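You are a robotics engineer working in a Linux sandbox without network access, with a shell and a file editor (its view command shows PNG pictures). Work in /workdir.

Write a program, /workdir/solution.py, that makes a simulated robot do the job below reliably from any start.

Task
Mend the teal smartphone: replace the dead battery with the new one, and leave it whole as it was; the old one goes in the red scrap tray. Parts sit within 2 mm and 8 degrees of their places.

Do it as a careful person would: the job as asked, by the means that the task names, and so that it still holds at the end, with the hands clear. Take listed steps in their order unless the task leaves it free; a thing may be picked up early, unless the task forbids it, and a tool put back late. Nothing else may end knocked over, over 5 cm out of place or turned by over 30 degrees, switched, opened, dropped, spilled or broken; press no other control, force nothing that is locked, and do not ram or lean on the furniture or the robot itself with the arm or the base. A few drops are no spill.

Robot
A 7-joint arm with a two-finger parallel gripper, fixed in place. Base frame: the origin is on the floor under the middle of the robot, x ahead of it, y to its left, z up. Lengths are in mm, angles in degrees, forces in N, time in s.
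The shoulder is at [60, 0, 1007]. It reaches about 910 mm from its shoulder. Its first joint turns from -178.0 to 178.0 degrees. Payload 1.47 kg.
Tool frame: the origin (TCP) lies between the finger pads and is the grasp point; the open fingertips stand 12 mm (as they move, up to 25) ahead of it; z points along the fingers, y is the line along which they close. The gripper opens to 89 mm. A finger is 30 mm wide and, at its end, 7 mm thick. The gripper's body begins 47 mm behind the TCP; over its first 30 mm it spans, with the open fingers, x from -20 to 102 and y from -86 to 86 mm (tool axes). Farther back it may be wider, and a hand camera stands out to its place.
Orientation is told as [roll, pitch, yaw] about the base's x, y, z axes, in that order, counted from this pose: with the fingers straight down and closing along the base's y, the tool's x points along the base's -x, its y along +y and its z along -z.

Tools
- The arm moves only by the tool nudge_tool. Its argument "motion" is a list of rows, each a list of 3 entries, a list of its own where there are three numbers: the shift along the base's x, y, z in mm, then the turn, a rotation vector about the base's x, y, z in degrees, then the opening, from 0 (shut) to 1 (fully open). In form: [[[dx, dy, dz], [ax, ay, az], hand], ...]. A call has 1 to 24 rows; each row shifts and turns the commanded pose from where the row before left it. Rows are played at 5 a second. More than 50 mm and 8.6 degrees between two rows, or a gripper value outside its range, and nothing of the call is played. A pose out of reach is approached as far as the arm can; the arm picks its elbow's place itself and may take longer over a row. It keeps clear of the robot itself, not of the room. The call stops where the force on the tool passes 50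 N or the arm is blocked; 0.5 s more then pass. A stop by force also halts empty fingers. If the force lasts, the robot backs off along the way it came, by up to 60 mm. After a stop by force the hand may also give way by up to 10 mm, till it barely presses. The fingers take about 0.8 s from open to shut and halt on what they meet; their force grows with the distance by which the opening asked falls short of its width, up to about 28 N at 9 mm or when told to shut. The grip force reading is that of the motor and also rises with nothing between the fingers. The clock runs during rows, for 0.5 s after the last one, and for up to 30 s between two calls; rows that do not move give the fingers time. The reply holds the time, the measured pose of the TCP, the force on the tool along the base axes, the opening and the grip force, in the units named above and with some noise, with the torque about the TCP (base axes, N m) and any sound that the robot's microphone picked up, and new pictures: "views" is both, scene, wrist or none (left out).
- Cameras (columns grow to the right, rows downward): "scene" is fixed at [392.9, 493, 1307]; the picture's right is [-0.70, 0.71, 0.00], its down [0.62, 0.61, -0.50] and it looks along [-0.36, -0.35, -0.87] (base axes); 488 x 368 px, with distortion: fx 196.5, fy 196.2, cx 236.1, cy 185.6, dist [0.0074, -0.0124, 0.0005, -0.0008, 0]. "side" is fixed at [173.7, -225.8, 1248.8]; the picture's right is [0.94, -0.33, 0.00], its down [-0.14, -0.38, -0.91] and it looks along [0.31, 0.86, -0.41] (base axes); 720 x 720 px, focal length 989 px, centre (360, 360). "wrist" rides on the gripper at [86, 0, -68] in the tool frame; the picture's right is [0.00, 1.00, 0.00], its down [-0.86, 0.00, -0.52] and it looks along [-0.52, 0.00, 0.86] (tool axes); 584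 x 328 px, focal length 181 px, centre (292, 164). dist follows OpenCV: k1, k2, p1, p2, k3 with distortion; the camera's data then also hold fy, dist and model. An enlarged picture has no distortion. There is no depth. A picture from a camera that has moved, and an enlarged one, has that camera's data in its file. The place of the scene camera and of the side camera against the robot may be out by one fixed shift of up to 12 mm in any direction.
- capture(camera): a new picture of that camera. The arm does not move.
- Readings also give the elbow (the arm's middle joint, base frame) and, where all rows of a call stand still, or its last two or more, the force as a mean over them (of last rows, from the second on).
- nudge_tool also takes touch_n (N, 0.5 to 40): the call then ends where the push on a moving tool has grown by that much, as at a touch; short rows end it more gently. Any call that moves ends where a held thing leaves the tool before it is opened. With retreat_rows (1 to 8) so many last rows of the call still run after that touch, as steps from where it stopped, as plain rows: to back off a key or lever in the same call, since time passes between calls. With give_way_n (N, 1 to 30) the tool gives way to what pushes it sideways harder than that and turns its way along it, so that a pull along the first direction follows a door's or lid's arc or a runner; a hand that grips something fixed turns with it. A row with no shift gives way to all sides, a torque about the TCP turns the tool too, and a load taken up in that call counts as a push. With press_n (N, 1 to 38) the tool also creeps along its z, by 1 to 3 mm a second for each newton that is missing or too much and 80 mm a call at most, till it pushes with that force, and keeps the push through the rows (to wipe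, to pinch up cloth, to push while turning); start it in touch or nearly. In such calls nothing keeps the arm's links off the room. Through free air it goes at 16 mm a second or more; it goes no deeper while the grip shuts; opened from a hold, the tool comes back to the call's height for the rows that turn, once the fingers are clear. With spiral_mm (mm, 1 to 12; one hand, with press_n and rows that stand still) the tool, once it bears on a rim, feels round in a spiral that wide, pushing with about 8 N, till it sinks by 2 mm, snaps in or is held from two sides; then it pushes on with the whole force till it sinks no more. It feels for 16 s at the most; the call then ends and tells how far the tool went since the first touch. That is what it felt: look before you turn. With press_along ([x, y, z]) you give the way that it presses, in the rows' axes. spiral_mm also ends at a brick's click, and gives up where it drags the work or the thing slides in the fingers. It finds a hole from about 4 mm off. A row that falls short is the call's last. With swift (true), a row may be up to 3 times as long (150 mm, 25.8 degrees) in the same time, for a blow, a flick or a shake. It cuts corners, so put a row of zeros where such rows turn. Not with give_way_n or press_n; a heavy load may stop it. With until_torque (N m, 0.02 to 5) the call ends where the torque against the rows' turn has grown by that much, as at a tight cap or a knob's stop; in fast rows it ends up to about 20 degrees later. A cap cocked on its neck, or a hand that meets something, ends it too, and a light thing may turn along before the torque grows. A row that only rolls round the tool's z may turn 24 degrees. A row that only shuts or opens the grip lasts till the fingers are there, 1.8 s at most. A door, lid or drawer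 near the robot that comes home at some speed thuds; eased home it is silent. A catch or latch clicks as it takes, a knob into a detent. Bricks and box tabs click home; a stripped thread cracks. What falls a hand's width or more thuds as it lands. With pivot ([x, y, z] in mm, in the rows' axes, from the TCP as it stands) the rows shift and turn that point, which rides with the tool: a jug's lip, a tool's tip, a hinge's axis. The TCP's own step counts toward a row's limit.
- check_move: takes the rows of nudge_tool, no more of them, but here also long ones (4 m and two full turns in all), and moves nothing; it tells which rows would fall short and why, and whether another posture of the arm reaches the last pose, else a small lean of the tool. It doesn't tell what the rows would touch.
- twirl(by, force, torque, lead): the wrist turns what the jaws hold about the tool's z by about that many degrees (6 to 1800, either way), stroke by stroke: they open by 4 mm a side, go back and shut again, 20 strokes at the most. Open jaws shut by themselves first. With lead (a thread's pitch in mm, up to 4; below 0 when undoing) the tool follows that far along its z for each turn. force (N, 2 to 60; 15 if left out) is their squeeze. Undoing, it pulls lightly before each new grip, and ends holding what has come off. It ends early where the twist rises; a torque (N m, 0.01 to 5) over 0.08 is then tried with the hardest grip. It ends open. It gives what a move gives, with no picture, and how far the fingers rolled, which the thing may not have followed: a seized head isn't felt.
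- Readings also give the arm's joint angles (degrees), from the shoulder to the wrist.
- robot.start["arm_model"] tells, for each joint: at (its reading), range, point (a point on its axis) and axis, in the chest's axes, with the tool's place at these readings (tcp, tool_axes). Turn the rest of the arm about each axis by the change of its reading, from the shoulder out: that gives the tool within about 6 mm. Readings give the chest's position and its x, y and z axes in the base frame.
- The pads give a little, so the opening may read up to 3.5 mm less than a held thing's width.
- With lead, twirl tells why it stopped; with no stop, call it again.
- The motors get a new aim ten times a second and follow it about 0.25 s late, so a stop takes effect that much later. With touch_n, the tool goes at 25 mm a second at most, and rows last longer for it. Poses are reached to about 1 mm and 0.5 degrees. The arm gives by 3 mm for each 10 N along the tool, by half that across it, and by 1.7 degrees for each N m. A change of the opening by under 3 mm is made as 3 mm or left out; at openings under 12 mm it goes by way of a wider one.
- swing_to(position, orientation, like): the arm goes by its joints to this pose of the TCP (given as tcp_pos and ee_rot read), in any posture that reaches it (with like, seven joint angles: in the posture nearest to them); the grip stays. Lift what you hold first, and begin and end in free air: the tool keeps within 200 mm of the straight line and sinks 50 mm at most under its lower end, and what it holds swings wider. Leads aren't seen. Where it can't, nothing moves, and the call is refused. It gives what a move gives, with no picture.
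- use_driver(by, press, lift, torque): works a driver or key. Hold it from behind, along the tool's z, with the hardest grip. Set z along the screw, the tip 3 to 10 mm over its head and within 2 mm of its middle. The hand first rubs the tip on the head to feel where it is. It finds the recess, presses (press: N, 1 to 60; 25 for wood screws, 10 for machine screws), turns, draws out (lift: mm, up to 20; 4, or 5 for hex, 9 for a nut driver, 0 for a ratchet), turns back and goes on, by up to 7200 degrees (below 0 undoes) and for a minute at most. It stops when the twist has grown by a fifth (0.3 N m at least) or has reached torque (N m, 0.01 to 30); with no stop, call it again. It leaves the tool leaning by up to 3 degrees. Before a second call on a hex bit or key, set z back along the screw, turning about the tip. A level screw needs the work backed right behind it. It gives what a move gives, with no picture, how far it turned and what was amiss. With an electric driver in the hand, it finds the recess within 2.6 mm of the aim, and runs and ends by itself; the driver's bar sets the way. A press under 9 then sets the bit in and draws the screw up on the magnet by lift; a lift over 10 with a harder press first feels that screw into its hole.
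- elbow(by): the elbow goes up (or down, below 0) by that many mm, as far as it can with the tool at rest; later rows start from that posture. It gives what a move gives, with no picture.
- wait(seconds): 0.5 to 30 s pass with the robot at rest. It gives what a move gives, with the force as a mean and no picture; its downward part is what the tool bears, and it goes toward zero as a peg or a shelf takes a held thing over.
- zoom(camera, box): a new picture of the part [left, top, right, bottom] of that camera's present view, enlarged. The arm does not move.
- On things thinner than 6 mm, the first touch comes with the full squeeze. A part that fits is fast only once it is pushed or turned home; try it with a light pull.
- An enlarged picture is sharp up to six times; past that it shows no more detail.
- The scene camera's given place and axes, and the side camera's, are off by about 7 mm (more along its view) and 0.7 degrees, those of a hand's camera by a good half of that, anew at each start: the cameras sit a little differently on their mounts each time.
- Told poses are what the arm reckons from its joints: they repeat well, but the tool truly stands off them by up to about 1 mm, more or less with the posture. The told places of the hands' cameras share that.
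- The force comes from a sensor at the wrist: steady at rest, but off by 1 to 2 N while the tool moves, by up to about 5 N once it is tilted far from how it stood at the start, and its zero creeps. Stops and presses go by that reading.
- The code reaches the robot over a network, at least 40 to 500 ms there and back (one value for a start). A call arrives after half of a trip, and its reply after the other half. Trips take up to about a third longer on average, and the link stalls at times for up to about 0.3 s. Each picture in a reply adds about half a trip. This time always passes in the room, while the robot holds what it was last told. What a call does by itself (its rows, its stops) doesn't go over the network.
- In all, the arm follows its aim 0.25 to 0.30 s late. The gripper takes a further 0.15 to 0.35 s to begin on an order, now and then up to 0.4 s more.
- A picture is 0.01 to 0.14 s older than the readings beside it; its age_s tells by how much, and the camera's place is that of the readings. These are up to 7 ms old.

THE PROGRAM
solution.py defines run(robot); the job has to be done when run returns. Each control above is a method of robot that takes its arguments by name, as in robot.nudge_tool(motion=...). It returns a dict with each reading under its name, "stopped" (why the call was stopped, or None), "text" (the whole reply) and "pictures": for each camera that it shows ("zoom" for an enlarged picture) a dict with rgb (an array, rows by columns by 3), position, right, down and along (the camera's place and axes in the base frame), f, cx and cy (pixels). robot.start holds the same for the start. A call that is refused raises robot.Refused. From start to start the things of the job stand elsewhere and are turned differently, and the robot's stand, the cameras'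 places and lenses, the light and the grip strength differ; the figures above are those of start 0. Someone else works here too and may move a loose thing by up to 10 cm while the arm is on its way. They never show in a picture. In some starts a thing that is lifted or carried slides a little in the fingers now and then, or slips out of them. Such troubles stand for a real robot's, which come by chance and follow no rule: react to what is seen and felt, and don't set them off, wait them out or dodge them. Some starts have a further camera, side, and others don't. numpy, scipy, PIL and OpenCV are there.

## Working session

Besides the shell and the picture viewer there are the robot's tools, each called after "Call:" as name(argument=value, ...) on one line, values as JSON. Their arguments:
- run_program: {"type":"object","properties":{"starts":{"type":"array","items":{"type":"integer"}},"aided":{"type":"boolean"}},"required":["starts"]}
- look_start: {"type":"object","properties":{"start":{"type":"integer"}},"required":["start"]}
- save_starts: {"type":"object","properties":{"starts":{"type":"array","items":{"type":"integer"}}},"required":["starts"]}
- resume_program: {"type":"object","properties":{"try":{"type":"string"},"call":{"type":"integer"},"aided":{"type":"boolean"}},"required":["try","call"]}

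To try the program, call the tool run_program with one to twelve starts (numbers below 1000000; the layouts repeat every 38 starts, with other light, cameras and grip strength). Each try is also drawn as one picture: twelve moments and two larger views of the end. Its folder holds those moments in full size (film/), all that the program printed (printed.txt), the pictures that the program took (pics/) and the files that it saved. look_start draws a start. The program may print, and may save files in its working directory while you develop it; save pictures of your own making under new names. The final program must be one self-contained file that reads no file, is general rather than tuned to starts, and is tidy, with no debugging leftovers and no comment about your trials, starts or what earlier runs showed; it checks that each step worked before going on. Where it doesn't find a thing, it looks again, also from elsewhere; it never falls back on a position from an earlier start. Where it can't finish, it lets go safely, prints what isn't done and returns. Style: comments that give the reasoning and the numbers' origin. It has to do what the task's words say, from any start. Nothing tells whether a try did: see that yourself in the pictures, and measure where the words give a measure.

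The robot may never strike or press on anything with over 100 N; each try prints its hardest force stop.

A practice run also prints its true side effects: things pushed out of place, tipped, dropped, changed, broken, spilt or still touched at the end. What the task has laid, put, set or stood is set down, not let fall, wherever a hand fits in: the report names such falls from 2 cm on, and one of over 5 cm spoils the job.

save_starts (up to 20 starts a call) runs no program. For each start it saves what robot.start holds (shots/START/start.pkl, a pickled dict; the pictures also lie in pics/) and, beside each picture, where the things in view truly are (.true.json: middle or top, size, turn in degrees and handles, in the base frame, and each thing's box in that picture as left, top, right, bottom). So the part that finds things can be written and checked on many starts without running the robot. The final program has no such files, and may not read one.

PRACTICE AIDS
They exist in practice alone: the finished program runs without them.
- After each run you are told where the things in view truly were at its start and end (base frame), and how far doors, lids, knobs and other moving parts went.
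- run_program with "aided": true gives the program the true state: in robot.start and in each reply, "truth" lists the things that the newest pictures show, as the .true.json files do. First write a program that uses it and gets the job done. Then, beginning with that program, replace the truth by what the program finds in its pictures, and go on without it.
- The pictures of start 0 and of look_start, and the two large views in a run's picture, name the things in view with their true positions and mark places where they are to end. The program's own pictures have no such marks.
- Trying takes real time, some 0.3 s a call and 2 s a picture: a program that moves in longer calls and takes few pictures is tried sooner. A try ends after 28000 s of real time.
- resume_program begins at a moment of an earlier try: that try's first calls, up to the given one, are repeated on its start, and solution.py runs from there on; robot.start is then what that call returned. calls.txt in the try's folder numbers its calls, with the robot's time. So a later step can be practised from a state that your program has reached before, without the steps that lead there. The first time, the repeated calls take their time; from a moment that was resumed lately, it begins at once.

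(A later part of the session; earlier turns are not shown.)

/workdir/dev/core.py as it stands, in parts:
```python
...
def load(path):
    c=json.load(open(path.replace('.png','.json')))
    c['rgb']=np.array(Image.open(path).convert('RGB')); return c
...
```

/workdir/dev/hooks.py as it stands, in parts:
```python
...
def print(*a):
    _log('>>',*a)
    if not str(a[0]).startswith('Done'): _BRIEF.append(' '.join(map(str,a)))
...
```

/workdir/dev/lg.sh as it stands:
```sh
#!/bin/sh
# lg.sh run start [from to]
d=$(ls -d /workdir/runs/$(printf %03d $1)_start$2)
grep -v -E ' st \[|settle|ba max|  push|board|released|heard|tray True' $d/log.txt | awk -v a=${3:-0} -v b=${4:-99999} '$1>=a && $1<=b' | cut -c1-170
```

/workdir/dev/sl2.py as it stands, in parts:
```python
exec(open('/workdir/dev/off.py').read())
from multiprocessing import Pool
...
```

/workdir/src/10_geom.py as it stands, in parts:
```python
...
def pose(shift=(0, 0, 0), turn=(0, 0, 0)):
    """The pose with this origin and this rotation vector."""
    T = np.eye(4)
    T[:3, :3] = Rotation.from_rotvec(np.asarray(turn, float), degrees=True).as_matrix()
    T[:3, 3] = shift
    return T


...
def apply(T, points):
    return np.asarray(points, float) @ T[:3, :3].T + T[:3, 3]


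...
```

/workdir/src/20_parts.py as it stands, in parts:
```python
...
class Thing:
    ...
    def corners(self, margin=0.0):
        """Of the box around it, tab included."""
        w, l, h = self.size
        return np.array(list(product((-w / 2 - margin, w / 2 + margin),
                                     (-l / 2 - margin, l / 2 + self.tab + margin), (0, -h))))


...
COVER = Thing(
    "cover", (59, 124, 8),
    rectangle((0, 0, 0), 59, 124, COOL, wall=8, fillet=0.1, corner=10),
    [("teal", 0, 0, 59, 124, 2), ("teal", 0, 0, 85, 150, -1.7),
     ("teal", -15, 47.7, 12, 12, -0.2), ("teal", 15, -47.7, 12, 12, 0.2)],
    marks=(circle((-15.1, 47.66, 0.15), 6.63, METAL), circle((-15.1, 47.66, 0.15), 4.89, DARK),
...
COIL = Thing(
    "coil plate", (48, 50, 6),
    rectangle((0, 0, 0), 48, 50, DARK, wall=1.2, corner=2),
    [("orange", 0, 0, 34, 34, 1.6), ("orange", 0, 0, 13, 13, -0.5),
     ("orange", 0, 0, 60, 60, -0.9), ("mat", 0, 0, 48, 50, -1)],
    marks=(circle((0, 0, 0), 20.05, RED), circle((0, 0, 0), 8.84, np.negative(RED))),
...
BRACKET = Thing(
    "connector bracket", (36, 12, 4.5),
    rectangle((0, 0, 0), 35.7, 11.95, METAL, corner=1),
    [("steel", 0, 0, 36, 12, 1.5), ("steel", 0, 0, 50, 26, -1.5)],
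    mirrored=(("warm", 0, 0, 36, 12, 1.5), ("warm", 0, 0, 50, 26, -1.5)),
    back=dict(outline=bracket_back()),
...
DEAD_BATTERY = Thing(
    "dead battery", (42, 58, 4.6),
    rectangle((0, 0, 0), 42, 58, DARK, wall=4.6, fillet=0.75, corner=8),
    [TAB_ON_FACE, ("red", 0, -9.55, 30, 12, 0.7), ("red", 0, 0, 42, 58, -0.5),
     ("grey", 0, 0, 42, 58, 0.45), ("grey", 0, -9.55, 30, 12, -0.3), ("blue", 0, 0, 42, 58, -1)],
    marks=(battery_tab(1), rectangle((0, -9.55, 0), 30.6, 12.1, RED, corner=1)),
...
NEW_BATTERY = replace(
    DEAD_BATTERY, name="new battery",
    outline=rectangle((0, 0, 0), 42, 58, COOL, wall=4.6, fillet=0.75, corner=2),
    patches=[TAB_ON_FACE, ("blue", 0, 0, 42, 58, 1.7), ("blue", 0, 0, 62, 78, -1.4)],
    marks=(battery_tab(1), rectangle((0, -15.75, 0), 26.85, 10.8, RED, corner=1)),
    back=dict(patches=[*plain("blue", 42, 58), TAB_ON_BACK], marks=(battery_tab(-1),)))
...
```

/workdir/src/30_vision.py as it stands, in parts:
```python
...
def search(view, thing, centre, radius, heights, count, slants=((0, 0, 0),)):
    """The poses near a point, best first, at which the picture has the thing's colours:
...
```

```bash
cd /workdir; sh dev/lg.sh 53 25 150 2000 | cut -c1-260 | awk '!/none at/' | head -60
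```

```text
   152 #109 DROP [-34.  18.   9.  -0.  -1. -90.]
   158 #112 >> Setback (take out the connector bracket): it slipped out of the fingers
   209 #134 sight connector bracket [-34.7  18.8 -27.8  -0.    0.   88. ] q0.57 m0.57 DOWN n 307 T[-35, 19, -29] y-92 t180
   303 #166 sight connector bracket [-208.6 -114.3  -32.3   -9.2  -32.7  -11.8] q0.61 m0.48  n 254 T[-35, 19, -29] y-92 t180
   332 #176 sight connector bracket [-260.9   84.8  -12.4   13.   -11.7   82. ] q0.29 m0.34  n 146 T[-35, 19, -29] y-92 t180
   533 #247 measure connector bracket [-209.5 -116.7  -32.3  -10.   -32.5   -9.1] q0.45 n 2 T[-35, 19, -29] y-92 t180
   533 #248 HOLD connector bracket turn 90 [-21.  45.] cost 5.2 slope 13
   554 #261 >> Setback (take out the connector bracket): the fingers do not get down beside it
   580 #275 sight connector bracket [-209.2 -114.8  -35.4    0.    -0.   -14.1] q0.52 m0.51  n 204 T[-35, 19, -29] y-92 t180
   719 #326 sight connector bracket [-34.7  19.5 -26.2  -0.    0.   88.2] q0.58 m0.55 DOWN n 154 T[-35, 19, -29] y-92 t180
   936 #405 measure connector bracket [-34.9  19.3 -26.2  -0.   -0.  -91.8] q0.51 n 2 T[-35, 19, -29] y-92 t180
   936 #406 HOLD connector bracket turn 0 [-18.  60.] cost 5.5 slope 60
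   955 #417 >> Setback (take out the connector bracket): the fingers do not get down beside it
  1036 #450 sight connector bracket [-208.7 -115.1  -34.4  -17.4  -33.5  -10.3] q0.53 m0.45 DOWN n 259 T[-35, 19, -29] y-92 t180
  1081 #469 REACH out of reach, approached as far as the arm can: row 4 (row 4: the arm would meet the robot's body; short by 6.0 mm and 1.0 degrees) [-58.3, -115.7, 61.3
  1081 #469 >> Setback (take out the connector bracket): the arm does not reach that far
  1116 #497 REACH out of reach, approached as far as the arm can: row 12 (row 12: the arm would meet the robot's body; short by 6.0 mm and 6.0 degrees) [-58.6, -114.3, 60
  1116 #497 >> Setback (take out the connector bracket): the arm does not reach that far
  1151 #525 REACH out of reach, approached as far as the arm can: row 12 (row 12: the arm would meet the robot's body; short by 4.0 mm and 4.0 degrees) [-58.3, -115.8, 60
  1151 #525 >> Setback (take out the connector bracket): the arm does not reach that far
  1185 #550 REACH out of reach, approached as far as the arm can: row 12 (row 12: the arm would meet the robot's body; short by 6.0 mm and 6.0 degrees) [-58.3, -114.6, 60
  1185 #550 >> Setback (take out the connector bracket): the arm does not reach that far
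  1213 #572 REACH out of reach, approached as far as the arm can: row 12 (row 12: the arm would meet the robot's body; short by 5.0 mm and 5.0 degrees) [-58.1, -114.6, 61
  1213 #572 >> Setback (take out the connector bracket): the arm does not reach that far
  1249 #600 REACH out of reach, approached as far as the arm can: row 12 (row 12: the arm would meet the robot's body; short by 4.0 mm and 4.0 degrees) [-58.1, -115.9, 60
  1249 #600 >> Setback (take out the connector bracket): the arm does not reach that far
  1280 #623 REACH out of reach, approached as far as the arm can: row 12 (row 12: the arm would meet the robot's body; short by 4.0 mm and 3.0 degrees) [-58.3, -115.9, 60
  1280 #623 >> Setback (take out the connector bracket): the arm does not reach that far
  1308 #645 REACH out of reach, approached as far as the arm can: row 12 (row 12: the arm would meet the robot's body; short by 4.0 mm and 4.0 degrees) [-58.5, -115.7, 60
  1308 #645 >> Setback (take out the connector bracket): the arm does not reach that far
  1340 #668 REACH out of reach, approached as far as the arm can: row 12 (row 12: the arm would meet the robot's body; short by 4.0 mm and 4.0 degrees) [-58.4, -115.7, 60
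  1340 #668 >> Setback (take out the connector bracket): the arm does not reach that far
  1340 #668 >> Not done: take out the connector bracket; put the dead battery in the scrap tray; fit the new battery; refit the connector bracket; refit the coil plate; r
  1341 #669 >> Done: stand clear
```

```bash
cd /workdir; sh dev/lg.sh 53 23 150 6000 | awk '!/none at/' | awk '!/q0\.[0-4]/' | cut -c1-165 | head -100
```

```text
   159 #113 measure connector bracket [-0.4 27.  -1.8 -0.   0.   0.2] q0.92 n 2 T[0, 27, -4] y0 t0
   176 #127   shut 37 36.7 [-0.15  0.16 -0.17]
   178 #128   shut 0 36.0 [-0.26 -0.04 -0.03]
   179 #129 picked connector bracket [-0.25  0.79  0.43  0.2   0.09 -0.17] 36.0
   184 #131 DROP [-37. -22.   9.  -0.  -0. -90.]
   190 #134 >> Setback (take out the connector bracket): it slipped out of the fingers
   224 #153 sight connector bracket [-31.6 -22.4 -26.3   0.   -0.   91. ] q0.52 m0.51  n 195 T[-31, -23, -29] y-88 t180
   309 #182 sight connector bracket [-164.  -103.9  -31.2    8.8  -26.5   35.8] q0.51 m0.44 DOWN n 326 T[-31, -23, -29] y-88 t180
   494 #252 HOLD connector bracket turn 0 [-13. -15.] cost 4.8 slope 15
   519 #268 straddle [ 0.21 -0.04  1.5   0.2  -0.04  0.12] F [-0.4  0.  -0.3]
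   520 #269   shut 37 36.7 [-0.35 -0.01 -0.05]
   522 #270 STOP stopped in row 2: the held thing left the tool; the commanded pose is now the measured one
   522 #270   shut 0 0.0 [-0.14 -0.24  0.78]
   524 #271   shut 45.0 44.9 [-0.51 -0.37  0.08]
   524 #271 >> Setback (take out the connector bracket): the fingers do not close on it
   620 #312 sight connector bracket [-26.6 -12.9  -5.6 -12.  -10.5  89.6] q0.55 m0.47  n 249 T[-31, -8, -29] y-89 t180
   754 #358 sight connector bracket [-166.2 -104.2  -40.3    1.   -22.    40. ] q0.52 m0.45  n 320 T[-31, -8, -29] y-89 t180
   994 #444 HOLD connector bracket turn 0 [10. 15.] cost 4.5 slope 29
  1012 #455 >> Setback (take out the connector bracket): the fingers do not get down beside it
  1089 #491 sight connector bracket [-163.2 -104.4  -31.3   -4.5  -28.    37.1] q0.50 m0.43  n 199 T[-31, -8, -29] y-89 t180
  1283 #560 sight connector bracket [-157.8 -104.   -36.3   10.3  -55.2   41.6] q0.57 m0.50 DOWN n 269 T[-31, -8, -29] y-89 t180
  1353 #586 sight connector bracket [-163.8 -104.5  -36.9  -16.2   48.9   35.7] q0.51 m0.44  n 327 T[-31, -8, -29] y-89 t180
  1628 #671 HOLD connector bracket turn 270 [-28.  60.] cost -4.0 slope 11
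  1641 #675 >> Setback (take out the connector bracket): it is hemmed in
  1680 #695 sight connector bracket [-189.8 -108.4  -19.2    5.7  -21.7  122.3] q0.63 m0.49  n 192 T[-31, -8, -29] y-89 t180
  1913 #772 sight connector bracket [ -1.1 -22.2  -6.6  -5.  -20.3   1.4] q0.64 m0.50  n 238 T[-31, -8, -29] y-89 t180
  2096 #838 HOLD connector bracket turn 90 [ 13. -30.] cost 5.0 slope 11
  2118 #851 straddle [-0.3  -0.36  2.65  0.18  0.06 -0.01] F [-0.4  0.9  0.7]
  2119 #852   shut 13 13.3 [-0.55  0.96  0.57]
  2121 #853   shut 0 0.0 [-0.57  0.95  0.57]
  2123 #854   shut 21.0 20.7 [-0.55  0.94  0.62]
  2123 #854 >> Setback (take out the connector bracket): the fingers do not close on it
  2159 #872 sight connector bracket [  0.7 -21.2  -6.    1.5  26.3  -0.2] q0.50 m0.45  n 165 T[-31, -8, -29] y-89 t180
  2323 #935 sight connector bracket [-31.7  -8.4 -28.4  -0.    0.   91. ] q0.53 m0.50 DOWN n 177 T[-31, -8, -29] y-89 t180
  2582 #1031HOLD connector bracket turn 0 [-13. -15.] cost 4.8 slope 15
  2597 #1039>> Setback (take out the connector bracket): something is in the fingers' way
  2910 #1161sight connector bracket [-161.  -102.7  -34.2   14.5  -41.3   35.7] q0.53 m0.44  n 322 T[-31, -8, -29] y-89 t180
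  2944 #1173sight connector bracket [ -5.9 -50.7  -4.   -7.2   4.2  -1.2] q0.53 m0.43  n 319 T[-31, -8, -29] y-89 t180
  3166 #1257HOLD connector bracket turn 0 [ 6. 15.] cost 4.5 slope 9
  3177 #1262DRAG from [ -5.5 -50.5  21.    0.    0.    0.1] to [  8.7 -64.7  21. ] F [-1.3 -0.3  0.5]
  3179 #1263DRAG end [  8.8 -64.8  20.4   0.1  -0.   -0. ] F [-3.  -0.6  3.9] True
  3179 #1263>> Setback (take out the connector bracket): it is hemmed in
  3753 #1479>> Setback (take out the connector bracket): it is not to be seen
  3803 #1501sight connector bracket [ -1.  -22.   -4.1  -4.1 -24.6   1.8] q0.50 m0.45  n 239 T[-31, -8, -29] y-89 t180
  3990 #1563sight connector bracket [ -7.1 -21.7  -4.   -2.2  -7.    0.2] q0.70 m0.55  n 252 T[-31, -8, -29] y-89 t180
  4006 #1569measure connector bracket [ -7.2 -22.3  -4.   -2.3  -7.    1.7] q0.74 n 2 T[-31, -8, -29] y-89 t180
  4006 #1570HOLD connector bracket turn 0 [ 8. 15.] cost 4.2 slope 14
  4023 #1580straddle [ 0.14  0.47  0.9   0.12 -0.08  0.05] F [-1.  -0.7  0.9]
  4025 #1581  shut 37 37.1 [-1.3  -0.91  1.43]
  4027 #1582  shut 0 15.0 [-7.27 -7.77  8.22]
  4030 #1583  shut 45.0 44.5 [-0.94 -0.47  1.73]
  4030 #1583>> Setback (take out the connector bracket): the fingers do not close on it
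  4394 #1714sight connector bracket [-163.3 -103.5  -34.7  -16.4   47.3   35. ] q0.52 m0.45  n 320 T[-31, -8, -29] y-89 t180
  4597 #1784sight connector bracket [-159.1 -100.9  -36.1   17.9  -52.1   34.1] q0.57 m0.47  n 338 T[-31, -8, -29] y-89 t180
  4738 #1831measure connector bracket [-157.2 -103.5  -36.1   13.5  -53.9   43.1] q0.55 n 2 T[-31, -8, -29] y-89 t180
  4738 #1832HOLD connector bracket turn 270 [22.  0.] cost 4.5 slope 54
  4756 #1840>> Setback (take out the connector bracket): something is in the fingers' way
  5114 #1968sight connector bracket [-166.1 -105.4  -40.6    0.5  -20.3   39.5] q0.57 m0.48  n 321 T[-31, -8, -29] y-89 t180
  5124 #1972HOLD connector bracket turn 90 [-28.  60.] cost 5.5 slope 41
  5141 #1977>> Setback (take out the connector bracket): it is hemmed in
  5237 #2011REACH out of reach, approached as far as the arm can: row 4 (row 4: the arm would meet the robot's body; short by 0.0 mm and 7.0 degrees) [172.8, 44.2, -
  5237 #2011>> Setback (take out the connector bracket): the arm does not reach that far
  5237 #2011>> Not done: take out the connector bracket; put the dead battery in the scrap tray; fit the new battery; refit the connector bracket; refit the coil pla
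  5238 #2012REACH out of reach, approached as far as the arm can: row 1 (row 1: the arm would meet the robot's body; short by 18.0 mm and 0.0 degrees) [174.9, 45.1, 
  5238 #2012>> Setback (stand clear): the arm does not reach that far
  5240 #2013REACH out of reach, approached as far as the arm can: row 1 (row 1: the arm would meet the robot's body; short by 37.0 mm and 0.0 degrees) [174.8, 45.3, 
  5240 #2013>> Setback (stand clear): the arm does not reach that far
  5240 #2014REACH out of reach, approached as far as the arm can: row 1 (row 1: the arm would meet the robot's body; short by 38.0 mm and 0.0 degrees) [174.8, 45.3, 
  5240 #2014>> Setback (stand clear): the arm does not reach that far
  5242 #2015REACH out of reach, approached as far as the arm can: row 1 (row 1: the arm would meet the robot's body; short by 38.0 mm and 0.0 degrees) [174.8, 45.3, 
  5242 #2015>> Setback (stand clear): the arm does not reach that far
  5242 #2016REACH out of reach, approached as far as the arm can: row 1 (row 1: the arm would meet the robot's body; short by 38.0 mm and 0.0 degrees) [174.8, 45.3, 
  5242 #2016>> Setback (stand clear): the arm does not reach that far
  5244 #2017REACH out of reach, approached as far as the arm can: row 1 (row 1: the arm would meet the robot's body; short by 38.0 mm and 0.0 degrees) [174.8, 45.3, 
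  5244 #2017>> Setback (stand clear): the arm does not reach that far
  5245 #2018REACH out of reach, approached as far as the arm can: row 1 (row 1: the arm would meet the robot's body; short by 38.0 mm and 0.0 degrees) [174.8, 45.3, 
  5245 #2018>> Setback (stand clear): the arm does not reach that far
  5246 #2019REACH out of reach, approached as far as the arm can: row 1 (row 1: the arm would meet the robot's body; short by 38.0 mm and 0.0 degrees) [174.8, 45.3, 
  5246 #2019>> Setback (stand clear): the arm does not reach that far
  5247 #2020REACH out of reach, approached as far as the arm can: row 1 (row 1: the arm would meet the robot's body; short by 38.0 mm and 0.0 degrees) [174.8, 45.3, 
  5247 #2020>> Setback (stand clear): the arm does not reach that far
  5248 #2021REACH out of reach, approached as far as the arm can: row 1 (row 1: the arm would meet the robot's body; short by 38.0 mm and 0.0 degrees) [174.8, 45.3, 
  5248 #2021>> Setback (stand clear): the arm does not reach that far
  5249 #2022REACH out of reach, approached as far as the arm can: row 1 (row 1: the arm would meet the robot's body; short by 38.0 mm and 0.0 degrees) [174.8, 45.3, 
  5249 #2022>> Setback (stand clear): the arm does not reach that far
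  5250 #2023REACH out of reach, approached as far as the arm can: row 1 (row 1: the arm would meet the robot's body; short by 38.0 mm and 0.0 degrees) [174.8, 45.3, 
  5250 #2023>> Setback (stand clear): the arm does not reach that far
```

```bash
cd /workdir; grep -E "^(45[0-9]|46[0-9]|47[0-9]) " runs/053_start25/joints.txt | cut -c1-150; echo; grep -E "^(197[0-9]|19[89][0-9]|200[0-9]|201[0-3]) " runs/053_start23/joints.txt | cut -c1-150; sh dev/lg.sh 53 23 5100 5240 | cut -c1-120;  sh dev/lg.sh 53 25 955 1120 | cut -c1-120; python3 - <<'EOF'
import pickle,glob
for s in (23,25):
    f=glob.glob(f'/workdir/shots/{s}/start.pkl')
    if f: d=pickle.load(open(f[0],'rb')); print(d['chest position'], d['joint angles'], d['tcp_pos']); print([ (j['range']) for j in d['arm_model']['joints']] if 'joints' in d['arm_model'] else d['arm_model'])
EOF
```

```text
451 nudge_tool [251.8, 385.4, 829.5] [0.0, 0.0, 126.6] [68.1, 5.2, -4.5, 135.8, 0.6, 39.0, 116.6] [93.0, 72.1, 1294.0]
452 nudge_tool [563.8, 652.3, 829.7] [-0.2, 29.9, -138.0] [49.8, 68.4, 8.2, 44.3, -19.1, 39.1, 20.6] [241.9, 228.1, 1067.0]
454 nudge_tool [495.8, 564.3, 830.0] [0.1, 0.0, -137.8] [47.5, 64.3, 12.8, 40.9, -12.0, 75.6, 14.0] [245.0, 218.9, 1088.2]
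455 nudge_tool [515.5, 589.9, 829.4] [0.0, 30.0, -138.3] [48.7, 46.5, 4.9, 83.6, -22.9, 21.7, 28.6] [220.9, 190.0, 1171.1]
457 nudge_tool [495.5, 563.6, 829.8] [-0.2, 0.0, -138.3] [47.3, 63.7, 12.9, 42.0, -11.7, 75.1, 14.4] [245.2, 218.1, 1091.0]
458 nudge_tool [226.9, 355.6, 829.0] [0.1, 30.1, -48.2] [-42.8, 21.4, 94.9, 150.5, 18.5, 27.1, -96.6] [171.1, -32.0, 1280.9]
460 nudge_tool [227.7, 355.4, 829.2] [0.1, -0.1, -48.0] [-53.6, 2.2, 118.2, 143.6, -3.5, 37.4, -64.5] [89.1, 37.9, 1301.0]
461 nudge_tool [236.0, 598.2, 919.5] [-0.2, 0.0, -45.7] [-76.1, -40.4, 135.6, 78.6, 28.4, 72.5, -76.4] [43.0, 221.0, 1205.8]
462 swing_to [235.7, 597.7, 919.4] [-0.4, 0.1, -45.7] [-69.7, -46.0, 123.3, 77.8, 38.4, 76.5, -81.4] [21.0, 232.1, 1190.0]
463 swing_to [235.8, 597.7, 919.6] [-0.4, 0.1, -45.7] [-68.0, -48.2, 119.5, 77.5, 41.7, 78.1, -82.8] [14.0, 236.2, 1183.2]
464 swing_to [235.6, 597.4, 919.3] [-0.4, 0.2, -45.6] [-62.3, -63.6, 97.3, 75.8, 62.9, 90.4, -90.7] [-17.1, 259.0, 1131.0]
465 swing_to [235.6, 598.0, 920.0] [-0.4, 0.2, -45.7] [-62.4, -63.5, 97.4, 75.6, 62.8, 90.4, -90.5] [-17.1, 259.0, 1132.0]
466 swing_to [235.6, 598.0, 919.9] [-0.4, 0.2, -45.7] [-62.4, -63.5, 97.4, 75.6, 62.8, 90.4, -90.5] [-17.1, 259.0, 1132.0]
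467 swing_to [235.6, 598.0, 919.9] [-0.4, 0.2, -45.7] [-62.4, -63.5, 97.4, 75.6, 62.8, 90.4, -90.5] [-17.1, 259.0, 1132.0]
469 nudge_tool [248.2, 464.4, 862.3] [0.0, 19.3, -56.2] [-58.3, -115.7, 61.3, 124.4, 122.1, 133.5, -101.4] [-44.9, 258.2, 903.0]
470 nudge_tool [248.1, 464.1, 862.3] [-0.1, -0.1, -56.3] [-58.4, -115.8, 55.4, 112.5, 105.5, 129.7, -100.9] [-48.0, 259.1, 906.0]
471 nudge_tool [237.0, 598.8, 919.4] [0.1, 0.2, -45.7] [-68.0, -92.5, 60.5, 75.0, 101.3, 117.6, -93.9] [-8.1, 289.9, 1020.0]
472 swing_to [237.2, 598.9, 920.1] [-0.1, 0.2, -45.7] [-62.4, -64.9, 95.7, 75.3, 64.5, 91.3, -91.0] [-18.2, 261.1, 1127.1]
473 swing_to [236.8, 598.8, 919.7] [-0.2, 0.1, -45.7] [-62.4, -63.8, 97.1, 75.5, 63.1, 90.3, -90.6] [-17.0, 260.0, 1130.0]
474 swing_to [236.9, 598.9, 920.2] [-0.1, 0.1, -45.7] [-62.4, -63.8, 97.1, 75.4, 63.1, 90.3, -90.6] [-17.0, 260.0, 1130.0]
475 swing_to [237.0, 598.9, 920.2] [-0.1, 0.1, -45.7] [-62.4, -63.8, 97.1, 75.4, 63.1, 90.3, -90.6] [-17.0, 260.0, 1130.0]
476 swing_to [237.0, 598.9, 920.2] [-0.1, 0.1, -45.7] [-62.4, -63.8, 97.1, 75.4, 63.1, 90.3, -90.6] [-17.0, 260.0, 1130.0]
477 swing_to [237.0, 598.9, 920.2] [-0.1, 0.1, -45.7] [-62.4, -63.8, 97.1, 75.4, 63.1, 90.3, -90.6] [-17.0, 260.0, 1130.0]
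479 nudge_tool [217.9, 474.6, 920.0] [0.0, -0.1, -45.4] [-61.0, -111.8, 46.7, 108.1, 102.8, 136.1, -109.5] [-45.1, 268.0, 932.1]

1970 nudge_tool [310.1, 247.2, 828.5] [0.3, 29.7, -3.8] [46.2, 8.6, -12.4, 131.4, 21.5, 66.1, -155.9] [134.0, 59.8, 1289.0]
1973 nudge_tool [307.8, 247.0, 828.4] [-0.3, 10.5, -176.4] [5.7, -17.4, 45.6, 158.9, 10.9, 26.3, 37.6] [4.2, 32.0, 1298.0]
1974 nudge_tool [306.6, 247.1, 829.0] [-0.2, 0.2, 90.2] [-13.1, -17.0, 60.4, 151.5, 23.1, 39.3, 117.8] [11.0, 58.1, 1294.9]
1975 nudge_tool [306.6, 247.3, 829.1] [-0.2, 0.2, 90.3] [-13.1, -16.9, 60.4, 151.5, 23.1, 39.4, 117.7] [11.0, 58.1, 1294.9]
1976 nudge_tool [307.0, 249.2, 780.9] [-0.1, -0.1, 90.1] [-28.6, 0.1, 73.8, 153.6, -0.4, 26.2, 135.4] [98.0, 37.0, 1300.0]
1977 nudge_tool [306.9, 248.9, 780.9] [-0.2, 0.0, 90.1] [-28.6, 0.0, 73.8, 153.6, -0.3, 26.3, 135.4] [97.0, 37.0, 1300.1]
1978 nudge_tool [306.7, 248.4, 828.7] [0.0, 0.1, 89.8] [-16.1, -18.0, 63.5, 151.1, 25.3, 40.0, 116.6] [6.9, 64.1, 1293.2]
1979 nudge_tool [306.9, 248.5, 828.9] [0.0, 0.1, 89.8] [-16.1, -18.0, 63.5, 151.1, 25.3, 40.0, 116.6] [7.9, 64.0, 1293.1]
1980 nudge_tool [277.7, 389.9, 903.4] [0.0, 0.0, -83.6] [10.0, 0.1, 50.9, 127.9, -0.1, 52.0, -35.5] [86.0, 46.0, 1300.1]
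1981 nudge_tool [271.8, 419.4, 918.5] [0.1, 0.0, -44.9] [11.5, 4.8, 52.6, 121.8, -4.7, 55.3, -68.3] [107.0, 52.1, 1296.0]
1982 swing_to [272.1, 419.4, 919.0] [0.0, 0.0, -44.8] [40.6, 3.3, 22.8, 121.6, -1.5, 55.3, -70.9] [95.8, 58.0, 1296.8]
1983 swing_to [272.6, 419.0, 919.1] [0.0, 0.0, -44.8] [60.6, 3.1, 2.6, 121.6, -0.2, 55.3, -72.0] [90.9, 60.0, 1297.0]
1985 nudge_tool [254.1, 296.7, 918.9] [0.1, 0.1, -44.8] [61.1, -19.0, -4.2, 144.4, -1.6, 54.5, -77.1] [41.0, -42.0, 1301.0]
1987 nudge_tool [408.9, 340.1, 918.5] [0.0, 0.0, -44.8] [54.6, 6.3, -10.7, 117.8, 1.4, 56.0, -92.0] [116.0, 61.9, 1293.1]
1988 swing_to [408.9, 340.0, 918.6] [0.0, 0.0, -44.8] [44.9, 6.2, -0.7, 117.8, 0.1, 56.0, -91.0] [120.0, 59.1, 1292.9]
1990 nudge_tool [309.2, 246.0, 828.9] [0.0, 29.9, -4.0] [36.1, 8.3, -2.2, 131.6, 19.9, 65.8, -154.5] [136.9, 53.9, 1289.2]
1992 nudge_tool [309.6, 246.1, 828.5] [-0.1, 0.1, -4.0] [40.4, -8.5, 4.3, 151.9, 1.1, 36.7, -132.3] [64.0, 8.9, 1305.2]
1993 nudge_tool [315.8, 251.6, 828.7] [0.0, 30.1, -103.9] [45.1, -13.4, 0.8, 162.6, 74.6, 15.4, -100.8] [48.2, -10.9, 1304.0]
1996 nudge_tool [316.1, 251.9, 828.7] [0.1, -0.1, -104.0] [22.9, -7.5, 22.1, 150.3, 4.5, 36.8, -34.8] [62.0, 22.2, 1304.0]
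1997 nudge_tool [412.2, 395.6, 828.9] [0.0, 30.0, -44.6] [17.2, 26.7, 23.0, 111.0, 25.6, 51.0, -114.5] [220.9, 71.1, 1247.1]
1999 nudge_tool [412.1, 395.2, 828.8] [0.0, -0.2, -44.8] [37.2, 21.8, 12.0, 113.2, -6.5, 45.7, -82.3] [177.9, 103.2, 1259.9]
2000 nudge_tool [414.3, 397.1, 829.0] [0.3, 30.3, -134.8] [63.8, 14.8, -12.1, 139.4, 16.2, -4.1, -8.7] [124.9, 107.1, 1277.0]
2002 nudge_tool [413.7, 397.2, 828.6] [-0.2, 0.1, -134.9] [69.0, 23.2, -22.3, 112.7, 12.2, 46.2, -5.3] [136.0, 141.9, 1257.1]
2003 nudge_tool [400.0, 278.5, 829.4] [0.4, 29.8, -44.8] [35.5, 13.5, -8.6, 126.3, 37.3, 56.4, -133.6] [161.1, 63.0, 1280.0]
2005 nudge_tool [399.8, 279.0, 829.2] [-0.3, -0.1, -45.1] [48.8, 7.1, -9.3, 133.6, 1.5, 39.8, -96.6] [123.9, 59.8, 1291.1]
2006 nudge_tool [401.6, 279.0, 828.5] [0.1, 30.0, -135.1] [50.0, 3.7, 0.9, 146.6, 87.3, -3.1, -82.2] [104.9, 55.1, 1296.0]
2008 nudge_tool [402.2, 278.4, 828.9] [-0.3, 0.0, -134.8] [115.2, 33.6, -79.0, 130.7, 44.3, 51.6, -38.1] [33.8, 176.1, 1246.0]
2009 nudge_tool [233.6, 197.1, 828.6] [-0.1, 30.1, -42.3] [156.8, 27.8, -127.8, 159.8, 54.1, 67.7, -149.9] [-22.9, 80.9, 1281.2]
2011 nudge_tool [233.5, 197.4, 828.5] [0.2, 7.1, -42.4] [172.8, 44.2, -123.4, 164.4, 52.6, 58.5, -132.4] [-115.8, 67.0, 1237.2]
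2012 nudge_tool [233.7, 197.5, 841.4] [0.3, 7.2, -42.4] [174.9, 45.1, -127.3, 163.8, 49.5, 60.4, -130.8] [-121.2, 57.9, 1236.0]
2013 nudge_tool [234.0, 197.1, 842.4] [0.2, 7.1, -42.4] [174.8, 45.3, -127.5, 163.7, 49.3, 60.7, -130.8] [-121.2, 57.9, 1236.0]
  5114 #1968sight connector bracket [-166.1 -105.4  -40.6    0.5  -20.3   39.5] q0.57 m0.48  n 321 T[-31, -8, -29] y-89 
  5124 #1971measure connector bracket [-161.1 -107.1  -39.2    0.5  -20.3   39.1] q0.47 n 2 T[-31, -8, -29] y-89 t180
  5124 #1972HOLD connector bracket turn 90 [-28.  60.] cost 5.5 slope 41
  5141 #1977>> Setback (take out the connector bracket): it is hemmed in
  5176 #1994sight connector bracket [-156.1 -120.6  -14.1  -21.4    1.3   36.9] q0.47 m0.44  n 207 T[-31, -8, -29] y-89 
  5198 #2001sight connector bracket none at [ 12. -72. -35.] n 144 T[-31, -8, -29] y-89 t180
  5218 #2007sight connector bracket none at [ -80. -146.  -35.] n 144 T[-31, -8, -29] y-89 t180
  5237 #2011REACH out of reach, approached as far as the arm can: row 4 (row 4: the arm would meet the robot's body; sho
  5237 #2011>> Setback (take out the connector bracket): the arm does not reach that far
  5237 #2011>> Not done: take out the connector bracket; put the dead battery in the scrap tray; fit the new battery; re
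  5238 #2012REACH out of reach, approached as far as the arm can: row 1 (row 1: the arm would meet the robot's body; sho
  5238 #2012>> Setback (stand clear): the arm does not reach that far
  5240 #2013REACH out of reach, approached as far as the arm can: row 1 (row 1: the arm would meet the robot's body; sho
  5240 #2013>> Setback (stand clear): the arm does not reach that far
  5240 #2014REACH out of reach, approached as far as the arm can: row 1 (row 1: the arm would meet the robot's body; sho
  5240 #2014>> Setback (stand clear): the arm does not reach that far
   955 #417 >> Setback (take out the connector bracket): the fingers do not get down beside it
   999 #437 sight connector bracket none at [-35.  19. -26.] n 216 T[-35, 19, -29] y-92 t180
  1036 #450 sight connector bracket [-208.7 -115.1  -34.4  -17.4  -33.5  -10.3] q0.53 m0.45 DOWN n 259 T[-35, 19, -29] y
  1053 #456 sight connector bracket none at [ 240. -140.  -35.] n 144 T[-35, 19, -29] y-92 t180
  1081 #469 REACH out of reach, approached as far as the arm can: row 4 (row 4: the arm would meet the robot's body; sho
  1081 #469 >> Setback (take out the connector bracket): the arm does not reach that far
  1116 #497 REACH out of reach, approached as far as the arm can: row 12 (row 12: the arm would meet the robot's body; s
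  1116 #497 >> Setback (take out the connector bracket): the arm does not reach that far
```

```bash
cd /workdir; cat > dev/sunk.py <<'EOF'
exec(open('/workdir/dev/off.py').read())
import re,glob
P={p.name:p for p in (COVER,COIL,BRACKET,DEAD_BATTERY,NEW_BATTERY)}
rows=[]
for f in sorted(glob.glob('/workdir/runs/0[345]*/log.txt')):
    for l in open(f):
        m=re.search(r'sight (.*?) \[(.*?)\] q([\d.]+).*T\[(.*?)\] y\S+ t(\d+)',l)
        if not m or 'none' in l: continue
        v=np.array(m[2].split(),float); t=np.array(m[4].split(','),float); q=float(m[3]); p=P[m[1]]
        if q<0.5 or len(v)<6: continue
        T=pose(v[:3],v[3:]); c=apply(T,replace(p,tab=0).corners())
        floor=np.where((abs(c[:,0])<27)&(abs(c[:,1])<60),-8,-39)
        rows.append((np.linalg.norm(v[:2]-t[:2])<9,p.name,q,(c[:,2]-floor).min(),f[14:26],v))
for true in (True,False):
    for n in P:
        d=np.array([r[3] for r in rows if r[0]==true and r[1]==n])
        if len(d): print(true,n,len(d),np.percentile(d,[0,2,10,50,75,90]).round(1))
for r in rows:
    if r[0] and r[3]<-2.5: print(r)
print()
for r in rows:
    if not r[0] and r[3]>-4 and r[1].startswith('conn'): print(r[2],round(r[3],1),r[4],r[5])
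EOF
python3 dev/sunk.py
```

```text
True cover 82 [-1.9 -1.5 -1.  -0.1  0.9 30.9]
True coil plate 144 [-23.6 -23.1  -1.2  -0.2   0.    0.3]
True connector bracket 204 [-25.3 -22.8  -0.8   0.9   2.2   7.7]
True dead battery 70 [-2.1 -1.5 -0.8 -0.1  2.2  4. ]
True new battery 139 [-22.7  -0.9  -0.4  11.4  11.9  12.1]
False coil plate 1 [-47.7 -47.7 -47.7 -47.7 -47.7 -47.7]
False connector bracket 147 [-33.6 -26.1 -17.5  -5.6   8.4  29.3]
(np.True_, 'coil plate', 0.54, np.float64(-23.356597519323675), '032_start1/l', array([ 51.82, -35.61, -29.47,   8.02,   7.09,  87.69]))
(np.True_, 'coil plate', 0.64, np.float64(-21.385133873315617), '032_start1/l', array([ 50.58, -35.07, -28.08,  16.34,  -1.71, 168.24]))
(np.True_, 'coil plate', 0.57, np.float64(-21.803849190798246), '032_start1/l', array([ 52.04, -34.48, -27.81,   1.31,   9.84,  -9.52]))
(np.True_, 'coil plate', 0.58, np.float64(-23.35591925748419), '032_start1/l', array([ 51.92, -35.63, -29.68,   7.58,   7.49,  87.63]))
(np.True_, 'coil plate', 0.62, np.float64(-22.66253303623485), '032_start1/l', array([ 51.84, -35.33, -29.33,   1.09,  10.94, -11.05]))
(np.True_, 'coil plate', 0.71, np.float64(-22.17375147615495), '032_start1/l', array([ 50.81, -35.53, -28.69,  15.55,  -1.49, 168.07]))
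(np.True_, 'coil plate', 0.74, np.float64(-22.199669611366428), '032_start1/l', array([ 50.93, -35.43, -28.74,  15.63,  -1.47, 168.17]))
(np.True_, 'new battery', 0.75, np.float64(-22.703616576686784), '034_start3/l', array([-43.8, -60.4, -26. ,  -0.2,  -0. ,   3.9]))
(np.True_, 'coil plate', 0.8, np.float64(-3.5528500890940506), '035_start48/', array([-73.3, -35.7, -25.2,  28.5,   1.1,   2.9]))
(np.True_, 'coil plate', 0.68, np.float64(-23.61840805596429), '035_start49/', array([  59.5,  -18. ,  -29.8,  -12.7,   -3.2, -149.5]))
(np.True_, 'coil plate', 0.86, np.float64(-23.024566570862493), '035_start49/', array([ 59.8,  -3.4, -29.6,  -2.9,  10.2,  34.9]))
(np.True_, 'connector bracket', 0.67, np.float64(-2.5091477596771483), '045_start5/l', array([ 67.4,   1.6, -27.1,  70.3, -31.9,   6.1]))
(np.True_, 'coil plate', 0.8, np.float64(-3.2412786514082086), '049_start86/', array([ -74.7,  -34.8,  -25. ,   -2.7,   42.6, -167.4]))
(np.True_, 'connector bracket', 0.83, np.float64(-25.264536586990545), '049_start88/', array([ 30.1,  16.7, -27.2, -10.2,  -7.9,  89.7]))
(np.True_, 'connector bracket', 0.85, np.float64(-14.570093954068266), '049_start88/', array([ 32.1,  17.8, -22.7,  35.4,  43.8,  81.8]))
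(np.True_, 'connector bracket', 0.76, np.float64(-24.74346205571269), '049_start88/', array([ 29.7,   7.2, -26.1, -13.6, -10. ,  90.4]))
(np.True_, 'connector bracket', 0.81, np.float64(-13.726590837555616), '049_start88/', array([ 32. ,   8. , -23.1,  38.7,  40.8,  82.8]))
(np.True_, 'connector bracket', 0.8, np.float64(-21.9), '049_start99/', array([-38.4,  -8.9, -25.4,   0. ,   0. ,  58.6]))
(np.True_, 'connector bracket', 0.8, np.float64(-21.7), '049_start99/', array([-38.4,  -9.2, -25.2,   0. ,   0. ,  58.4]))
(np.True_, 'connector bracket', 0.81, np.float64(-21.4), '049_start99/', array([-38.7,  -9. , -24.9,   0. ,   0. ,  58.5]))
(np.True_, 'connector bracket', 0.8, np.float64(-22.2), '049_start99/', array([-38.7,  -9.2, -25.7,   0. ,   0. ,  58.5]))
(np.True_, 'connector bracket', 0.8, np.float64(-23.3), '049_start99/', array([-38.5,  -9.2, -26.8,   0. ,  -0. ,  58.4]))
(np.True_, 'connector bracket', 0.83, np.float64(-22.1), '049_start99/', array([-38.4,  -9.2, -25.6,   0. ,   0. ,  58.5]))
(np.True_, 'connector bracket', 0.83, np.float64(-22.8), '049_start99/', array([-38.5,  -9. , -26.3,  -0. ,  -0. ,  58.4]))
(np.True_, 'connector bracket', 0.8, np.float64(-22.0), '050_start99/', array([-38.5,  -9.1, -25.5,   0. ,   0. ,  58.7]))
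(np.True_, 'connector bracket', 0.81, np.float64(-22.0), '051_start99/', array([-38.2,  -8.9, -25.5,   0. ,   0. ,  58.6]))
(np.True_, 'connector bracket', 0.52, np.float64(-22.8), '053_start23/', array([-31.6, -22.4, -26.3,   0. ,  -0. ,  91. ]))
(np.True_, 'connector bracket', 0.53, np.float64(-24.9), '053_start23/', array([-31.7,  -8.4, -28.4,  -0. ,   0. ,  91. ]))

0.63 30.2 032_start17/ [-271.97 -126.58   -4.35    0.      0.     90.09]
0.71 -1.0 032_start17/ [  -0.92 -100.1   -24.01   -9.88  -40.67   11.34]
0.71 -1.0 032_start17/ [-103.48 -148.83  -35.5     0.03   -0.    -13.24]
0.71 -1.0 032_start17/ [ -97.12 -150.29  -35.03    3.98   -0.64  -13.03]
0.79 23.3 032_start17/ [-108.93 -139.75   -8.68   23.72   -1.3   -14.37]
0.84 -1.0 032_start17/ [-104.31 -148.53  -25.94   -6.45   32.3   -16.9 ]
0.71 -1.0 032_start17/ [-108.   -147.7   -35.05    3.51   -0.14  -13.86]
0.55 29.8 032_start17/ [-272.22 -146.37   -4.67    0.      0.     89.95]
0.58 29.0 032_start17/ [-272.16 -122.37   -5.53    0.      0.     89.91]
0.58 33.0 032_start17/ [-272.26 -151.21   -1.45   -0.     -0.     89.95]
0.6 10.7 033_start1/l [  0.7 -66.2   6.1  16.1   2.3  -0.3]
0.51 41.1 033_start1/l [-0.8 73.   8.5 17.6  0.9 -0.4]
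0.57 11.3 033_start1/l [  0.5 -66.8   6.2  17.9   1.4  -0.3]
0.58 19.2 033_start17/ [ -2.5  67.6 -13.1  -1.7   6.4   1.4]
0.55 29.7 035_start49/ [-279.1  -35.7   -4.8    0.     0.    90. ]
0.6 51.3 037_start40/ [-260.5   29.6   20.4   34.5   37.9   84. ]
0.67 8.3 037_start40/ [ -4.6 -31.7   6.9 -17.7   1.6   0.2]
0.58 51.6 037_start40/ [-260.9   24.9   20.9   38.7   34.4   85. ]
0.63 7.2 037_start40/ [ -4.5 -31.2   6.1 -17.5   2.6   0.2]
0.54 50.9 044_start59/ [-259.9  -22.6   19.8   37.1   39.    83.7]
0.58 50.1 044_start59/ [-260.4   30.8   19.3   35.5   38.9   83.6]
0.59 49.9 044_start59/ [-260.3   -0.3   19.    36.    38.9   83.6]
0.55 49.4 044_start59/ [-260.3   30.    18.4   36.1   38.8   83.8]
0.62 53.4 044_start59/ [-259.3   32.6   22.2   37.9   39.4   83.5]
0.58 49.7 044_start59/ [-259.9    3.1   18.8   35.9   39.    83.6]
0.58 14.1 044_start59/ [-200.5 -112.    -8.7   -6.5  -44.2   -5.3]
0.57 50.1 044_start59/ [-260.2   25.3   19.2   39.2   35.9   84.6]
0.57 -1.0 044_start59/ [-202.8 -113.7  -29.1   -2.2  -21.4   -6. ]
0.55 12.6 045_start25/ [-183.  -122.3  -21.9    0.     0.    75.8]
0.53 -1.9 045_start25/ [-233.7  -88.   -30.4   25.3   33.2   68. ]
0.55 -0.9 045_start25/ [-210.3 -114.1  -35.4    0.    -0.   -14.1]
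0.6 15.7 045_start25/ [-183.2 -121.   -16.9    6.5    9.1   74.8]
0.57 -2.3 045_start25/ [-233.3  -87.4  -28.7   27.2   43.4   63. ]
0.54 17.5 045_start25/ [-183.1 -121.3  -17.     0.     0.    75.7]
0.53 1.8 045_start25/ [-234.   -89.5  -25.5   28.9   40.5   65.1]
0.55 -3.4 045_start25/ [-234.3  -92.3  -31.4   29.5   38.3   66.9]
0.53 21.3 045_start5/l [-152.8 -150.2   -6.8   15.2   17.9    7.5]
0.61 -0.5 045_start5/l [-123.9 -132.1  -35.     0.    -0.   103.6]
0.66 -0.6 045_start5/l [-123.9 -132.2  -35.1    0.    -0.   103.6]
0.64 -1.4 045_start5/l [-123.8 -132.3  -35.9    0.    -0.   103.5]
0.64 -3.7 045_start59/ [-23.8 -15.2  -0.8  60.9  44.3  85.8]
0.56 6.8 045_start59/ [-14.9  57.9  -4.7 -24.6  16.8  86.9]
0.63 -1.1 045_start59/ [-23.2 -15.    1.5  61.8  46.3  84.3]
0.51 20.9 045_start59/ [-55.7 -67.9  -8.2  -2.4  20.3  87.9]
0.51 33.9 050_start99/ [ -36.1  -16.5   14.3  102.6  -20.8 -142.4]
0.7 -2.2 050_start99/ [-25.  -14.2  -2.   44.4  41.4  83.9]
0.5 19.1 050_start99/ [ -33.6  -69.5  -10.9   17.   -21.  -176.2]
0.73 11.9 052_start13/ [-79.   60.3 -15.8  50.2  55.1  56.6]
0.63 6.9 052_start13/ [-100.1    0.4  -19.    72.    29.    75.4]
0.52 -1.4 052_start13/ [-150.7 -121.7  -35.9    0.    -0.   -27.3]
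0.54 8.6 052_start6/l [-115.9    4.7  -21.4   70.1    4.8   -4.5]
0.7 13.4 052_start6/l [-193.     5.   -18.3   68.2    0.2   -0.3]
0.5 17.9 052_start6/l [-190.9    6.2  -12.2   71.6   -4.4    4.6]
0.64 28.8 052_start6/l [-164.7    7.4   -3.5   80.4    0.2   -0. ]
0.61 5.4 052_start6/l [ 3.4 48.8  1.9 -0.   0.   0.4]
0.64 17.3 052_start6/l [-213.9   61.3  -10.6   44.3   59.7   68.6]
0.63 -0.6 052_start6/l [-211.7   95.4  -24.3   72.1   33.3   98.7]
0.62 15.8 052_start6/l [-213.7   74.9  -15.9  -67.8  -63.5   73.3]
0.53 21.1 052_start6/l [-214.1   92.3  -11.2   63.9   64.    71.5]
0.66 15.4 052_start6/l [-213.1   93.9  -15.5   67.3   60.8   75.9]
0.63 10.3 053_start23/ [-189.8 -108.4  -19.2    5.7  -21.7  122.3]
0.53 -2.5 053_start23/ [ -5.9 -50.7  -4.   -7.2   4.2  -1.2]
0.7 -2.9 053_start23/ [ -7.1 -21.7  -4.   -2.2  -7.    0.2]
0.52 -0.9 053_start25/ [-209.2 -114.8  -35.4    0.    -0.   -14.1]
```

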